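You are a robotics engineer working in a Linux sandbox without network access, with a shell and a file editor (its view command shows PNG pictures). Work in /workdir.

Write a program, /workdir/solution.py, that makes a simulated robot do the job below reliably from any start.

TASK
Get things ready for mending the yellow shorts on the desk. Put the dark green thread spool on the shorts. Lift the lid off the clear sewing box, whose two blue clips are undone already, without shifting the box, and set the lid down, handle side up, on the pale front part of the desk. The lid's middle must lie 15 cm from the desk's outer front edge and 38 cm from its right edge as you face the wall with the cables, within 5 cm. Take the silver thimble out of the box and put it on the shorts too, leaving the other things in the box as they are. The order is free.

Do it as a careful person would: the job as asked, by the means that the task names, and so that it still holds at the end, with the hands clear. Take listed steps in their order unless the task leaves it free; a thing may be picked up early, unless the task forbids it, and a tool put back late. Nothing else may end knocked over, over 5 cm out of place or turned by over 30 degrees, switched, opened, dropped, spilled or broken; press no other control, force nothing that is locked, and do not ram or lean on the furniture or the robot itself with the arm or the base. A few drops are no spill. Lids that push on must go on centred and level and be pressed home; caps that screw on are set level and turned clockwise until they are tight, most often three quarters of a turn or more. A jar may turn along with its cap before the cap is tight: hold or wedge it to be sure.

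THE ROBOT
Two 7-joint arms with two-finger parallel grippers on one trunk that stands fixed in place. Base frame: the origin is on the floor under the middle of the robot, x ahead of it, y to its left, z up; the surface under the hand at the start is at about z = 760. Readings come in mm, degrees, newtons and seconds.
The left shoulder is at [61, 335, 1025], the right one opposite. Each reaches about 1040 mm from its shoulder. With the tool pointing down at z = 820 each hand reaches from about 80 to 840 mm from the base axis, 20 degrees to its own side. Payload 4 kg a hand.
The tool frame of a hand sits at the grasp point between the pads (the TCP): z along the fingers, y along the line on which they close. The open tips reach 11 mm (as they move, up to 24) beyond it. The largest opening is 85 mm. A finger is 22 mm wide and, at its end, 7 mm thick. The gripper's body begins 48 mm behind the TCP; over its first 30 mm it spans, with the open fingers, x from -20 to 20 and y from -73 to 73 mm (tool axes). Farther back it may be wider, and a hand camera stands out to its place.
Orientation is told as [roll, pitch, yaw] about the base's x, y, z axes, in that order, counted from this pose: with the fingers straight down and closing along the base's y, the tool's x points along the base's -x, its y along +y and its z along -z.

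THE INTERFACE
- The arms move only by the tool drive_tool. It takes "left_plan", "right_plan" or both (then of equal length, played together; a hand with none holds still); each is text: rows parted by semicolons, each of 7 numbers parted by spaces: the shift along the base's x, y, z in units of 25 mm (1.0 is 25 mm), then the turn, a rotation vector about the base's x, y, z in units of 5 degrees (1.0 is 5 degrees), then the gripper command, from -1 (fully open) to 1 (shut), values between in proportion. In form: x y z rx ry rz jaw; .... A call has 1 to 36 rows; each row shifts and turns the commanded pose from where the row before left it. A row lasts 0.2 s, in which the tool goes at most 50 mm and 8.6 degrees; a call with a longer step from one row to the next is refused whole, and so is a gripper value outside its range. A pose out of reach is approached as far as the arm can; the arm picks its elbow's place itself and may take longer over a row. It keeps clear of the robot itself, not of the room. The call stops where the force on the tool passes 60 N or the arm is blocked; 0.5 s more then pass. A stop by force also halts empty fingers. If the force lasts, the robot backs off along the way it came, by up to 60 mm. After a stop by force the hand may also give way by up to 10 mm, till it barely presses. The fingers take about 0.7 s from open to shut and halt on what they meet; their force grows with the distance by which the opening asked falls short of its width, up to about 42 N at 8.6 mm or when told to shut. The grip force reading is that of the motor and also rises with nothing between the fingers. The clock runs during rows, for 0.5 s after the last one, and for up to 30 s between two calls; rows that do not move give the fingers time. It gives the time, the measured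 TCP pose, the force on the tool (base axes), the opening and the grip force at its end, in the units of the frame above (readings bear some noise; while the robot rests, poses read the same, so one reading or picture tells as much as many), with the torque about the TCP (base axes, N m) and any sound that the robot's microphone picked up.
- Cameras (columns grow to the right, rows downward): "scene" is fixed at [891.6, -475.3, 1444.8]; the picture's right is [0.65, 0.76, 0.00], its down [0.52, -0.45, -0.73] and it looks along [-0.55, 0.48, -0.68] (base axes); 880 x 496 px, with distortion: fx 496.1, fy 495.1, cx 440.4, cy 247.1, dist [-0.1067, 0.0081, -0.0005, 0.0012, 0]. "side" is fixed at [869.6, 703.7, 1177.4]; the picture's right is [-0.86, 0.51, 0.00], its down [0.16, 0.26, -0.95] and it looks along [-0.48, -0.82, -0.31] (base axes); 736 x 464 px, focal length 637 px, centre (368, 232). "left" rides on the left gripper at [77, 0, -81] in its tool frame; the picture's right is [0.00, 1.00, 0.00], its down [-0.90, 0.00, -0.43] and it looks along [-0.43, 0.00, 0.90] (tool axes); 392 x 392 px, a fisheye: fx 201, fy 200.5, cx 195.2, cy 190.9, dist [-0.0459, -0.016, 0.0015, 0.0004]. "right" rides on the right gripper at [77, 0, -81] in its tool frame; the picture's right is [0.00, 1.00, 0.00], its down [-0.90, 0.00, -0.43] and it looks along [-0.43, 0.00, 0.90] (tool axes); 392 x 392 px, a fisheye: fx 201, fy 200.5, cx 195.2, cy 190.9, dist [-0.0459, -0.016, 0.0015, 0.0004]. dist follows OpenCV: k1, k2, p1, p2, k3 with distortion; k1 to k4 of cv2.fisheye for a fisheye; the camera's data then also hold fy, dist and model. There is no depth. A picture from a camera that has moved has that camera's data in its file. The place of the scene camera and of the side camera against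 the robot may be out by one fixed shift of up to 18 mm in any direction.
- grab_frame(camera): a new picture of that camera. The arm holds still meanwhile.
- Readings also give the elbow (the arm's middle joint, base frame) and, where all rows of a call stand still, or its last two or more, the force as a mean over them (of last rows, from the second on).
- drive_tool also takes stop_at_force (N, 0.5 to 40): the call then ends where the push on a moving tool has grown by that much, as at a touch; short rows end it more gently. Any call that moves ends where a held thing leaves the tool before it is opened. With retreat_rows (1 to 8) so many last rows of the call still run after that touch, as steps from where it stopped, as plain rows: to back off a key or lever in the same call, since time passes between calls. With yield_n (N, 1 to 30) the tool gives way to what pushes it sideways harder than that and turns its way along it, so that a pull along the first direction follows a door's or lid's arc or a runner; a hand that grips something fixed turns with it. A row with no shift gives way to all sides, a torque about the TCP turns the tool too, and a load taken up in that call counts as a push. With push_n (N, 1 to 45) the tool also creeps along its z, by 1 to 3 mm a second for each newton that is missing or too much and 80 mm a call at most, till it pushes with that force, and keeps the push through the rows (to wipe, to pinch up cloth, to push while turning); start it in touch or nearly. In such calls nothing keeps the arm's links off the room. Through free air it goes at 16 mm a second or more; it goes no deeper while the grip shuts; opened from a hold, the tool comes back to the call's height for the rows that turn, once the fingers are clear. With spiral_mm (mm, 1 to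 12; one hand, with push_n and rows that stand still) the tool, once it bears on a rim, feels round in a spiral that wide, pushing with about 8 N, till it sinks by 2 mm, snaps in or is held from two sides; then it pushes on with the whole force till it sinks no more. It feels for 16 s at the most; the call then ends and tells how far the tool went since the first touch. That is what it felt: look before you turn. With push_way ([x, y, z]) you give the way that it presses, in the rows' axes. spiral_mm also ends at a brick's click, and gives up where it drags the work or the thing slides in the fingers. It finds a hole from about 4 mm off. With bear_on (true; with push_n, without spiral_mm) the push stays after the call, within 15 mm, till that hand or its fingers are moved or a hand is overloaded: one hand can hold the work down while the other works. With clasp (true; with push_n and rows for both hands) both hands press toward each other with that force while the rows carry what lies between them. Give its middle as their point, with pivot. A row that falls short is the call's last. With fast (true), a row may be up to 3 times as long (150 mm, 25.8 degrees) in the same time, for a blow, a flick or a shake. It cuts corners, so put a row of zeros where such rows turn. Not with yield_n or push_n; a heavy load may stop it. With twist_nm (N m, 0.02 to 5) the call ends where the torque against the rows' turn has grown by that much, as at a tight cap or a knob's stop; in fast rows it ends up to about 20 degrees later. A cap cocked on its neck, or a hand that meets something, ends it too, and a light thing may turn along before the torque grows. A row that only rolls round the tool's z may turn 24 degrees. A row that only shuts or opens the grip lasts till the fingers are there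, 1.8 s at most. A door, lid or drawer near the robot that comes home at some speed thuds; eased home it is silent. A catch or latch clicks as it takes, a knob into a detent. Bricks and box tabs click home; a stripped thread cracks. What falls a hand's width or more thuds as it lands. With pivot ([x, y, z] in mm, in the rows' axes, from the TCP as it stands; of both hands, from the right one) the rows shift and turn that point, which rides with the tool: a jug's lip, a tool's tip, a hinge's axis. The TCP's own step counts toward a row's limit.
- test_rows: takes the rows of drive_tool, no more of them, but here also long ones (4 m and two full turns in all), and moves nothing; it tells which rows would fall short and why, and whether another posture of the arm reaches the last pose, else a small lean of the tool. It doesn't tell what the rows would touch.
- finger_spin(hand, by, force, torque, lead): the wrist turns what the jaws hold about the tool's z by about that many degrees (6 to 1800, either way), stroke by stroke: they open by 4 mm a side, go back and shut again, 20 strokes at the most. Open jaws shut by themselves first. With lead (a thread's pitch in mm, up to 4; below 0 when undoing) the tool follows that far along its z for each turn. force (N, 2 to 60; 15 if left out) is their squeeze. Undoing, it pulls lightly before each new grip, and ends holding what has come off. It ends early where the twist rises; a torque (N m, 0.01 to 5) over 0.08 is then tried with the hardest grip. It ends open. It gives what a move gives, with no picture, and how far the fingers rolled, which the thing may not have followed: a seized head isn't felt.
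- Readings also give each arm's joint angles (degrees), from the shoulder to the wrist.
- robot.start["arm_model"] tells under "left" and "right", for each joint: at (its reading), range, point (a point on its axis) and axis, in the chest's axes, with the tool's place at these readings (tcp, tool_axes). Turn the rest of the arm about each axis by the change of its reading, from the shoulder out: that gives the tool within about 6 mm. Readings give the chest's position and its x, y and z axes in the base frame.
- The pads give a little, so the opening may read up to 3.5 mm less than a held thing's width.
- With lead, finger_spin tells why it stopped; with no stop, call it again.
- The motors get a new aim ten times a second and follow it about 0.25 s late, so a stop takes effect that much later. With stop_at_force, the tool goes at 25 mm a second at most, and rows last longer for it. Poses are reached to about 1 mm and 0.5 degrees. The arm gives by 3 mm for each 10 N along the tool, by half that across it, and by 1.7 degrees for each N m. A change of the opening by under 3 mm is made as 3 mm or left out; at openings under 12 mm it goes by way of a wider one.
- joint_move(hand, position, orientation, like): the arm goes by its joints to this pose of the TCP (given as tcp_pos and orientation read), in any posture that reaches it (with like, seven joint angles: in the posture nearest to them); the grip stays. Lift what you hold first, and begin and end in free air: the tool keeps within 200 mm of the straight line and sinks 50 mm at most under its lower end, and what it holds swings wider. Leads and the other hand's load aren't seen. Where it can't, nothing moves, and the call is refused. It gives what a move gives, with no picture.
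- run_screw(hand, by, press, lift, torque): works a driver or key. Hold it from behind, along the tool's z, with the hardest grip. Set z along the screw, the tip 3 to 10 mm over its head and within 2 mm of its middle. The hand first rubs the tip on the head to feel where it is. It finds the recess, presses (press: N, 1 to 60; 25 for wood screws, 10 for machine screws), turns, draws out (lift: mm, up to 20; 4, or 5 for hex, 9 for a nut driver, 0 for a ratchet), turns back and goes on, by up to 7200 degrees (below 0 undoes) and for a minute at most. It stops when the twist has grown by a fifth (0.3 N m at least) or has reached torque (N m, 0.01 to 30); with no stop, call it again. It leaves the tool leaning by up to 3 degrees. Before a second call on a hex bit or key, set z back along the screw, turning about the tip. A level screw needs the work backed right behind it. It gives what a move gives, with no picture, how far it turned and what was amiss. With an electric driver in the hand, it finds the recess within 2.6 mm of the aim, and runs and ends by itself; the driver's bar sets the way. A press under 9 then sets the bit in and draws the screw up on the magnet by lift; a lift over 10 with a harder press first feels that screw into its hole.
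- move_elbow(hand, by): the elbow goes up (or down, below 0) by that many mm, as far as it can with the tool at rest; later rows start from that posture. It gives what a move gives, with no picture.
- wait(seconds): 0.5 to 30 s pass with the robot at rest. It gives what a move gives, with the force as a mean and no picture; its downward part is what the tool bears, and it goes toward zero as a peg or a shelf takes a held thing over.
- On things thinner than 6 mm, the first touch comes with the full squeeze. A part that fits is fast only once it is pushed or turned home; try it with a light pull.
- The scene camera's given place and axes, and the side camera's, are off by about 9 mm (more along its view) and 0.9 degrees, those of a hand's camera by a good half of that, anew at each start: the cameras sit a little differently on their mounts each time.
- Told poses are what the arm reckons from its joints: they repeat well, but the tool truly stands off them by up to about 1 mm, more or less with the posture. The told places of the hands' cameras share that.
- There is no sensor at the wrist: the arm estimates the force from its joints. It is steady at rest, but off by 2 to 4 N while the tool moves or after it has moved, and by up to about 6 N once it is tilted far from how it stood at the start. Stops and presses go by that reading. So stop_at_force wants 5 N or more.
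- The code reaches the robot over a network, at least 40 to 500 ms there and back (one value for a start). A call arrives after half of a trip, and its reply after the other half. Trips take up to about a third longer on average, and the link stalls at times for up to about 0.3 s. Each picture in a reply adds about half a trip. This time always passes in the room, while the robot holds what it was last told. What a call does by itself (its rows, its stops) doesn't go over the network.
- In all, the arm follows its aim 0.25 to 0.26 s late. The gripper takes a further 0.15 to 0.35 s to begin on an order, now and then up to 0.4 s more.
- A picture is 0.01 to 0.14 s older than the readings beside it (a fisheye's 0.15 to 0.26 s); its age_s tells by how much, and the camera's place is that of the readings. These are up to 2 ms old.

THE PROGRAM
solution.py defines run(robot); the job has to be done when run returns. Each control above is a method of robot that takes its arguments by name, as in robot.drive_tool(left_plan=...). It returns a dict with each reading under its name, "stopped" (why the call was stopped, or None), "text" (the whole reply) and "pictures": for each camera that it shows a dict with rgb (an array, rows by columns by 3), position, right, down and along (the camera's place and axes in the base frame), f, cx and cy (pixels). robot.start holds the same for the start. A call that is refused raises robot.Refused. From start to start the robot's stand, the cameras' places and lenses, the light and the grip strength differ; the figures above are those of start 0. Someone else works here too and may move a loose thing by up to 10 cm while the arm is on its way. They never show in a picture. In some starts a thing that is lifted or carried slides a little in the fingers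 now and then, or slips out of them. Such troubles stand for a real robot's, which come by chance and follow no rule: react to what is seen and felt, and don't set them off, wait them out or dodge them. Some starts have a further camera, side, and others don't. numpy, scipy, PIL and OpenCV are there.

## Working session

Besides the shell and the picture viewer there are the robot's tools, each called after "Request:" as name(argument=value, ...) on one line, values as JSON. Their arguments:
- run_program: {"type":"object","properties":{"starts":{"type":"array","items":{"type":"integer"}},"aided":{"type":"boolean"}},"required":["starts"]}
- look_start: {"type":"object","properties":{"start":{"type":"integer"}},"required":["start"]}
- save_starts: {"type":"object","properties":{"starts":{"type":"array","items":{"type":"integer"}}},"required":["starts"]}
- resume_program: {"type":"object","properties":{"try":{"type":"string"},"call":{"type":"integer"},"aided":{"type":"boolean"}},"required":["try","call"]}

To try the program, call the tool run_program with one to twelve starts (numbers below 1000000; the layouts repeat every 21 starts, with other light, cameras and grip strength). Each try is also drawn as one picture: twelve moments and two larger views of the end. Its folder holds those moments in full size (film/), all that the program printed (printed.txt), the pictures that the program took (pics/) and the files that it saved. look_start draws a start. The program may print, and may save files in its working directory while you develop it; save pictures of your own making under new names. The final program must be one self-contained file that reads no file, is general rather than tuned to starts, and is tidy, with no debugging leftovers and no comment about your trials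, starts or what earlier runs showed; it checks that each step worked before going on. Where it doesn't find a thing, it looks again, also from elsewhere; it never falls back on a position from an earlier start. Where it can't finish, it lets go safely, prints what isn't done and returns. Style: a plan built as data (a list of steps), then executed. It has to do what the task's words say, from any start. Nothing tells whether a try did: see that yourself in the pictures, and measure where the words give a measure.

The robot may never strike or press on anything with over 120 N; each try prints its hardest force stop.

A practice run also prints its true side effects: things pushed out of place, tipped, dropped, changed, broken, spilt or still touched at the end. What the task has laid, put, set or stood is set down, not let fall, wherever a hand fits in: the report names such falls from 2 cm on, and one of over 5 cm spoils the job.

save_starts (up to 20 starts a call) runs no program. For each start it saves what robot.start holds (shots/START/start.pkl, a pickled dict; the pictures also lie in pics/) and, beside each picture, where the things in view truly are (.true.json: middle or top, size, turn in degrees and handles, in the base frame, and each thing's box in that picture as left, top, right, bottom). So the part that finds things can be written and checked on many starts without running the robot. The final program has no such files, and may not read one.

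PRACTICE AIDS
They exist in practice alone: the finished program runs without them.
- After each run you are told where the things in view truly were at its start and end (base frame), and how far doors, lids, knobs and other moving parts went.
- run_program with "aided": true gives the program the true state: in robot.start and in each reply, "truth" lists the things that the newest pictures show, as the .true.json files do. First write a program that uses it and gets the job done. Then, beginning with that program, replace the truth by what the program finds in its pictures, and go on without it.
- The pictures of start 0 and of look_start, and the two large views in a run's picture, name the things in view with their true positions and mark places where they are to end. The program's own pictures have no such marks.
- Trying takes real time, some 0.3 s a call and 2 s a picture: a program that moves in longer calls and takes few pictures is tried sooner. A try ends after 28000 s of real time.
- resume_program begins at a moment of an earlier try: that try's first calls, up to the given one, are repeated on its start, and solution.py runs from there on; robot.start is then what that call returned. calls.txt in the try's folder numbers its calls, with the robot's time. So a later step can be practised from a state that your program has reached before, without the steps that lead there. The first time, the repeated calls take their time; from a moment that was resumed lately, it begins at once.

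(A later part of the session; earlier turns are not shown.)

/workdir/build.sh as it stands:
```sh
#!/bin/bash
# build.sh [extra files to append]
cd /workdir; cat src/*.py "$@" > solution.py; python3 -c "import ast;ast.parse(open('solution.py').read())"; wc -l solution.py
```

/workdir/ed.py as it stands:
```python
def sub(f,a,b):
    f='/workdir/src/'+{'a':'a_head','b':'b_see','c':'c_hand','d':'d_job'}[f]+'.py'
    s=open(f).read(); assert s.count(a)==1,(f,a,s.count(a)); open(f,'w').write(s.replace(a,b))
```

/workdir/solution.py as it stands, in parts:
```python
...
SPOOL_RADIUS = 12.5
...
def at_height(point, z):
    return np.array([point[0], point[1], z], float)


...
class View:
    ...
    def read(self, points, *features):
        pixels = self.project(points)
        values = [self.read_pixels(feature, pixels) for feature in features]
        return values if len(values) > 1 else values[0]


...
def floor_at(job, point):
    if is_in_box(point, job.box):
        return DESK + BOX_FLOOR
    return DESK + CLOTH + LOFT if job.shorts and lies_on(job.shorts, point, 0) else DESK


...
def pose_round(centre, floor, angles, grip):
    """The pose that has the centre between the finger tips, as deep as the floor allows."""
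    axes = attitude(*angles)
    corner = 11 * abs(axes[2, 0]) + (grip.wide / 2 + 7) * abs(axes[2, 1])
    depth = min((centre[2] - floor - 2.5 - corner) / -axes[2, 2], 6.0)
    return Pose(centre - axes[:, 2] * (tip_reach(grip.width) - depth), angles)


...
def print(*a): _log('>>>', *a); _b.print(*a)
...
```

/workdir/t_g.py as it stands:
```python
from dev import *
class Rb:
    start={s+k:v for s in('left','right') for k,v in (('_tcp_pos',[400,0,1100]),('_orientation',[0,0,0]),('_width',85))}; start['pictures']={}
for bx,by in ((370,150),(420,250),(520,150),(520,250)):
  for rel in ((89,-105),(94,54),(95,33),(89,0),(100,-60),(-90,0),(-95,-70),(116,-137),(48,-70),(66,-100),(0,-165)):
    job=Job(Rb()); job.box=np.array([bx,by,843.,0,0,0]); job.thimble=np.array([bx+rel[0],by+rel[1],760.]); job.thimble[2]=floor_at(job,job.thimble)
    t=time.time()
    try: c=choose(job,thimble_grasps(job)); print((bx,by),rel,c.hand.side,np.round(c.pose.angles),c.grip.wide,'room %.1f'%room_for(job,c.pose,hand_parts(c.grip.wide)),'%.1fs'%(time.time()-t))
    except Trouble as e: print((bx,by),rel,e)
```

```bash
cd /workdir; python3 - <<'EOF'
from ed import sub
sub('d','range(-25, 46, 5), (0, -6, 6)):','range(-25, 46, 5), (0, -6, 6, -20, 20)):')
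sub('d','extra + 8 * abs(aside) + abs(roll) + abs(lean) / 3','extra + 8 * abs(aside) + roll ** 2 / 6 + abs(lean) / 3')
sub('d','"""Close to a wall, the thimble may have to be taken with narrow jaws, or off the middle of the pads."""','"""Close to a wall, the thimble may have to be taken with narrow jaws, aslant, or off the middle of the pads."""')
EOF
python3 t_g.py | head -11; ./build.sh; awk 'length>120 {print FILENAME": "FNR": "length}' solution.py
python3 - <<'EOF'
import ast,re
s=open('/workdir/solution.py').read(); t=ast.parse(s)
names=set()
for n in ast.walk(t):
    if isinstance(n,(ast.FunctionDef,ast.ClassDef)): names.add(n.name)
for n in t.body:
    if isinstance(n,ast.Assign):
        for x in ast.walk(n):
            if isinstance(x,ast.Name) and isinstance(x.ctx,ast.Store): names.add(x.id)
    if isinstance(n,(ast.Import,ast.ImportFrom)): names|={a.asname or a.name for a in n.names}
print([n for n in names if len(re.findall(r'\b'+n+r'\b',s))<2])
EOF
```

```text
(370, 150) (89, -105) left [162. -25.  -6.] 42.0 room 5.3 2.3s
(370, 150) (94, 54) left [180. -25.   0.] 42.0 room 6.8 2.8s
(370, 150) (95, 33) left [177. -25.   6.] 42.0 room 3.6 2.7s
(370, 150) (89, 0) left [179. -25.   6.] 42.0 room 2.3 3.8s
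(370, 150) (100, -60) left [179. -25.   6.] 42.0 room 8.3 2.0s
(370, 150) (-90, 0) left [176.  15. -20.] 42.0 room 2.0 3.6s
(370, 150) (-95, -70) right [183.  15.   6.] 42.0 room 4.9 3.6s
(370, 150) (116, -137) left [143.   0.   0.] 42.0 room 18.6 1.7s
(370, 150) (48, -70) right [157.  40.   6.] 42.0 room 9.3 2.2s
(370, 150) (66, -100) no hand can get there
(370, 150) (0, -165) right [274.  45.   6.] 42.0 room 2.0 3.6s
1136 solution.py
solution.py: 903: 122
[]
```

```bash
cd /workdir; sed -n '/^def thimble_in_box/,$p' src/d_job.py
```

```text
def thimble_in_box(job):
    views = job.look_round(at_height(job.box, DESK + BOX_FLOOR), 245)
    see_box(job, views)
    patch = Patch(job.box, BOX_INSIDE + 20, 1.0, job.box[3])
    on_floor = (np.abs(seen_from_box(patch.points(DESK), job.box)[..., :2]) < BOX_INSIDE - 6).all(-1)
    return find_thimble(views, patch, on_floor), views


def thimble_near(point, job):
    views = job.look_round(at_height(point, DESK), 245)
    patch = Patch(point, (120, 120), 1.0)
    allowed = (np.abs(patch.xy - point[:2]) < 100).all(-1)
    if job.spool:
        allowed &= np.linalg.norm(patch.xy - job.spool.centre[:2], axis=-1) > 42      # its ends glint, too
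    return find_thimble(views, patch, allowed), views


def see_thimble(job):
    """Looks where the thimble was last, in the box, and then all round the way from there to the shorts."""
    looks = [thimble_in_box]
    if job.thimble is not None:
        looks.insert(int(is_in_box(job.thimble, job.box)), functools.partial(thimble_near, job.thimble))
    midway = (job.box[:2] + job.shorts.middle[:2]) / 2
    looks += [functools.partial(thimble_near, midway + (x, y)) for x in (0, 180, -180) for y in (0, -180, 180)]
    for look in looks:
        with contextlib.suppress(OutOfSight):
            centre, views = look(job)
            if centre is not None:
                job.thimble = at_height(centre, floor_at(job, at_height(centre, DESK)))
                job.clutter = find_clutter(views, job.thimble)
                return
    raise Trouble("the thimble cannot be found")


def floor_at(job, point):
    if is_in_box(point, job.box):
        return DESK + BOX_FLOOR
    return DESK + CLOTH + LOFT if job.shorts and lies_on(job.shorts, point, 0) else DESK


# ---------------------------------------------------------------------------------------- choosing grasps

Choice = namedtuple("Choice", "hand pose grip cost")


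def pose_round(centre, floor, angles, grip):
    """The pose that has the centre between the finger tips, as deep as the floor allows."""
    axes = attitude(*angles)
    corner = 11 * abs(axes[2, 0]) + (grip.wide / 2 + 7) * abs(axes[2, 1])
    depth = min((centre[2] - floor - 2.5 - corner) / -axes[2, 2], 6.0)
    return Pose(centre - axes[:, 2] * (tip_reach(grip.width) - depth), angles)


def room_for(job, pose, parts, clutter=None):
    """The least gap between the hand and the box, the things round the thimble, or low things on the desk."""
    points = np.vstack(parts) @ pose.axes.T + pose.position
    gaps = [(parts[-1] @ pose.axes[2]).min() + pose.position[2] - DESK - 20]
    if job.box is not None:
        gaps.append(gap_to_box(points, job.box, is_in_box(pose.position, job.box)))
    if clutter:
        gaps.append(clutter.patch.sample(clutter.gap, points[points[:, 2] < DESK + 30], 99).min(initial=99))
    return min(gaps)


def choose(job, choices, clutter=None):
    """The choice that is easiest for the arm and leaves the hand the most room."""
    best, least = None, np.inf
    for choice in choices:
        cost = choice.cost + choice.hand.strain(choice.pose)
        if cost < least:
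            room = room_for(job, choice.pose, hand_parts(choice.grip.wide), clutter)
            cost += 8 * max(0, 9 - room)
            if room > 1.5 and cost < least:
                best, least = choice, cost
    if best is None:
        raise Trouble("no hand can get there")
    return best


def spool_grasps(job):
    centre, heading = job.spool
    floor = floor_at(job, centre)
    for hand, (grip, across, extra), flip, skew, lean in itertools.product(
            job.hands, ((SPOOL_BY_ENDS, 0, 0), (SPOOL_BY_SIDES, 90, 8)), (0, 180), (0, -10, 10), range(0, 56, 5)):
        pose = pose_round(at_height(centre, floor + SPOOL_RADIUS), floor, (heading + across + flip + skew, lean, 0), grip)
        yield Choice(hand, pose, grip, extra + abs(skew) * 1.5 + lean / 3)


def thimble_grasps(job):
    """Close to a wall, the thimble may have to be taken with narrow jaws, aslant, or off the middle of the pads."""
    centre = job.thimble + THIMBLE_HEIGHT / 2 * UP
    for aside, hand, (grip, extra), turn, lean, roll in itertools.product(
            (0, -5, 5), job.hands, ((THIMBLE_WIDELY, 0), (THIMBLE_NARROWLY, 10)),
            range(-108, 109, 6), range(-25, 46, 5), (0, -6, 6, -20, 20)):
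        yaw = hand.easy_yaw(centre) + turn
        pose = pose_round(centre + aside * turned(yaw)[:, 0], job.thimble[2], (yaw, lean, roll), grip)
        yield Choice(hand, pose, grip, extra + 8 * abs(aside) + roll ** 2 / 6 + abs(lean) / 3)


def put_on_shorts(job, hand, foot, middle, spot):
    """Sets the held thing down with its foot on the spot, as upright as it was taken if the arm reaches so."""
    grip, held = hand.grip, hand.taken_at
    offset = held.axes.T @ (middle - held.position)
    choices = []
    for turn, lean in itertools.product(range(-90, 91, 10), range(-25, 56, 5)):
        angles = (hand.easy_yaw(spot) + turn, lean, held.angles[2])
        pose = Pose(spot + middle - foot - attitude(*angles) @ offset, angles)
        tipping = abs(lean) / 3 if grip is SPOOL_BY_ENDS else 5 * abs(lean - held.angles[1])
        choices.append(Choice(hand, pose, grip, tipping + abs(wrapped(angles[0] - held.angles[0])) / 6))
    pose = choose(job, choices).pose

    level = max(held.position[2], pose.position[2]) + 36
    way = [hand.pose.at_least(level).toward(pose.at_least(level), share) for share in np.linspace(0, 1, 30)]
    if job.box is not None and min(room_for(job, point, hand_parts(grip.width)) for point in way) < 15:
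        level = TRAVEL_HEIGHT - 8
    hand.set_down(pose, level, margin=25)
    job.laid.add(grip.thing)


# ---------------------------------------------------------------------------------------- the steps

def hands_are_clear(job):
    return all(hand.parked for hand in job.hands)


def park_hands(job):
    for hand in sorted(job.hands, key=lambda hand: -hand.sign * hand.pose.position[1]):
        hand.park()


def cameras_are_calibrated(job):
    return all(hand.mount.any() for hand in job.hands)


def calibrate_cameras(job):
    """Finds how each hand's camera sits on its mount and how it tints, from views of the closed box."""
    spot_lid(job, [HANDLE_ON_BOX])
    for hand in job.hands:
        if not hand.mount.any():
            aside = turned(hand.easy_yaw(job.lid)) @ (0, 110, 0)
            views = job.look_round(job.lid, 220, (-85, 85), hand)
            views += filter(None, (job.look_at(job.lid[:3] + shift, 200, 0, hand) for shift in (aside, -aside)))
            handle = fit_outlines(views, [(HANDLE, job.lid)], mount=hand.mount, slacks=(22, 12, 8))
            rim = np.r_[at_height(handle.poses[0], DESK + RIM_HEIGHT), handle.poses[0][3:]]
            fit = fit_outlines(views, [(HANDLE, handle.poses[0]), (RIM, rim)], mount=handle.mount)
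            if fit.matched[0].mean() < 0.6 or fit.matched[1].mean() < 0.4:
                raise Trouble("the views of the box do not agree")
            job.lid, job.box = fit.poses
            hand.gains, hand.mount = white_balance(views, job.box), fit.mount


def desk_is_measured(job):
    return job.desk is not None


def measure_desk(job):
    """Takes views of the desk's front right part till two of them agree on its corner."""
    found = []
    for point, turn in (((420, -370), 80), ((450, -330), 0), ((400, -300), -80), ((350, -250), 40), ((500, -450), -40)):
        view = job.look_at(at_height(point, DESK), 430, turn, job.right)
        desk = view and find_desk(view)
        if desk:
            for other in found:
                if apart(desk.corner, other.corner) < 15:
                    job.desk = Desk((desk.corner + other.corner) / 2, (desk.heading + other.heading) / 2)
                    return
            found.append(desk)
    raise Trouble("the desk's edges cannot be made out")


def spool_is_on_shorts(job):
    see_shorts(job)
    see_spool(job)
    return "spool" in job.laid and lies_on(job.shorts, job.spool.centre, 25)


def move_spool(job):
    grasp = choose(job, spool_grasps(job))
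    hand = grasp.hand
    hand.travel(grasp.pose.at_least(TRAVEL_HEIGHT), grasp.grip.wide)
    for height in (45, 30):
        before, seen = job.spool, find_spool(hand.look(), job.spool.centre, 160)
        job.spool = seen or before
        if not seen or apart(seen.centre, before.centre) > 15 or abs(wrapped(seen.heading - before.heading, 180)) > 15:
            raise Trouble("the spool is no longer where it was")
        grasp = choose(job, (choice for choice in spool_grasps(job) if choice.hand is hand and choice.grip is grasp.grip
                             and abs(wrapped(choice.pose.angles[0] - grasp.pose.angles[0])) < 30))
        hand.move(grasp.pose.raised(height), step=20)
    hand.reach_down(grasp.pose)
    foot = at_height(job.spool.centre, floor_at(job, job.spool.centre))
    spot = free_spot(job.shorts, job.shorts.middle - (0, 45, 0), job.thimble)
    job.take(hand, grasp.grip)
    try:
        put_on_shorts(job, hand, foot, foot + SPOOL_RADIUS * UP, spot)
    finally:
        job.spool = job.spool._replace(centre=at_height(hand.pose.position, DESK))


def place_for_lid(job):
    """The place asked for or, within the tolerance, the nearest one to it that is clear of the box."""
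    axes = turned(job.desk.heading)
    goal = at_height(job.desk.corner, DESK) + axes @ (LID_FROM_FRONT, LID_FROM_RIGHT, 0)
    away = at_height(goal - job.box[:3], 0) / apart(goal, job.box)
    for shift in np.linspace(0, 0.6 * LID_TOLERANCE, 7):
        if gap_to_box(rim_line(LID_HALF) @ axes.T + goal + shift * away, job.box, inside=False) > 20:
            break
    return goal + shift * away


def lid_is_in_place(job):
    see_lid(job)
    return ("lid" in job.laid and abs(job.lid[2] - HANDLE_ON_DESK) < 8
            and apart(job.lid, place_for_lid(job)) < 0.4 * LID_TOLERANCE)


def handle_pose(lid, flip):
    """The pose with the finger tips on the lid's face, on either side of the middle of the handle."""
    position = placed(np.array([0, HANDLE_REACH, tip_reach(LID_BY_HANDLE.wide) - HANDLE_OVER_FACE]), lid)
    spin = Rotation.from_euler("ZYX", lid[3:], degrees=True) * Rotation.from_euler("z", flip, degrees=True)
    return Pose(position, spin.as_euler("ZYX", degrees=True))


def move_lid(job):
    goal = np.r_[at_height(place_for_lid(job), HANDLE_ON_DESK), job.desk.heading, 0, 0]
    goal[3] += 180 * round((job.lid[3] - goal[3]) / 180)
    cost, hand, flip = min(((hand.strain(handle_pose(job.lid, flip)) + hand.strain(handle_pose(goal, flip)), hand, flip)
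                            for hand in job.hands for flip in (0, 180)), key=lambda option: option[0])
    if np.isinf(cost):
        raise Trouble("no hand can carry the lid from there")

    hand.travel(handle_pose(job.lid, flip).raised(50), LID_BY_HANDLE.wide)
    fit = fit_outlines([hand.look()], [(HANDLE, job.lid)], SHIFTED, slacks=(8, 5, 4))
    if fit.matched.min() < 0.35 or apart(fit.poses[0], job.lid) > 6:
        raise Trouble("the lid is no longer where it was")
    job.lid = fit.poses[0]
    grasp = handle_pose(job.lid, flip)
    hand.move(grasp.raised(14), step=15)
    if not hand.feel_down(grasp.raised(-6), step=2, expected=8) or hand.pose.position[2] > grasp.position[2] + 5:
        raise Trouble("the finger tips did not meet the lid where they should")
    hand.move(hand.pose.raised(1.2))
    job.take(hand, LID_BY_HANDLE)

    try:
        end, sag = handle_pose(goal, flip), HANDLE_REACH + 5      # the handle may swing up between the fingers
        hand.move(hand.pose.raised(20), step=5)
        hand.set_down(end, end.position[2] + BOX_HEIGHT + sag + 5, margin=sag)
        job.laid.add("lid")
    finally:
        job.lid[:3] = at_height(hand.pose.position - turned(job.lid[3]) @ (0, HANDLE_REACH, 0), HANDLE_ON_DESK)


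def thimble_is_on_shorts(job):
    see_shorts(job)
    see_thimble(job)
    return "thimble" in job.laid and lies_on(job.shorts, job.thimble, 15)


def move_thimble(job):
    hand, pose, grip, _ = choose(job, thimble_grasps(job), job.clutter)
    spot = free_spot(job.shorts, job.shorts.middle + (0, 40, 0), job.spool and job.spool.centre)
    way_out = UP if is_in_box(job.thimble, job.box) else pose.axes[:, 2] / pose.axes[2, 2]   # from under the rim
    above = Pose(pose.position + 40 * way_out, pose.angles)
    hand.travel(above.at_least(TRAVEL_HEIGHT), grip.wide)
    hand.move(above, step=15)
    if not mean_seen(glints(hand.look(), Patch(job.thimble, (8, 8), 1.0)).ravel(), 0, least=60) > 0.25:
        raise Trouble("the thimble is no longer where it was")
    try:
        hand.reach_down(pose)
        job.take(hand, grip)
    finally:
        hand.move(above, step=12)
    try:
        put_on_shorts(job, hand, job.thimble, job.thimble + THIMBLE_HEIGHT / 2 * UP, spot)
    finally:
        job.thimble = at_height(hand.pose.position, DESK)


# ---------------------------------------------------------------------------------------- the plan

Step = namedtuple("Step", "aim holds work needs", defaults=[()])
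TRIES = 5

HANDS = Step("the hands are clear", hands_are_clear, park_hands)
CAMERAS = Step("the hands' cameras are calibrated", cameras_are_calibrated, calibrate_cameras)
EDGES = Step("the desk's edges are measured", desk_is_measured, measure_desk)
SPOOL = Step("the green spool lies on the shorts", spool_is_on_shorts, move_spool)
LID = Step("the lid lies at its place on the desk", lid_is_in_place, move_lid, needs=(CAMERAS, EDGES))
THIMBLE = Step("the thimble is on the shorts", thimble_is_on_shorts, move_thimble, needs=(LID,))

PLAN = [
    HANDS, CAMERAS, EDGES,
    SPOOL, LID, THIMBLE,
    SPOOL, LID, THIMBLE,        # once more, as each part still has to hold at the end
    HANDS,
]


def carry_out(job, step):
    """Checks and works in turn till the step's aim is seen to hold."""
    for tries_left in range(TRIES, -1, -1):
        try:
            for hand in job.hands:
                hand.let_go()
            if step.holds(job):
                return True
            if tries_left:
                step.work(job)
        except Trouble as trouble:
            print(f"While seeing to it that {step.aim}: {trouble}.")
    return False


def run(robot):
    job, done = Job(robot), {}
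    for step in PLAN:
        done[step] = all(done[need] for need in step.needs) and carry_out(job, step)
    for step, holds in done.items():
        print(f"{'Done' if holds else 'NOT done'}: {step.aim}.")
```

```bash
cd /workdir; python3 - <<'EOF'
from ed import sub
sub('d','''    floor = floor_at(job, centre)
    for hand, (grip, across''','''    floor = floor_at(job, centre)
    centre = at_height(centre, floor + SPOOL_RADIUS)
    for hand, (grip, across''')
sub('d','pose_round(at_height(centre, floor + SPOOL_RADIUS), floor, (heading','pose_round(centre, floor, (heading')
EOF
./build.sh; awk 'length>120' solution.py; grep -n -i "truth\|open(\|pickle\|debug\|trial" solution.py; cp solution.py final_a.py
```

```text
1137 solution.py
```

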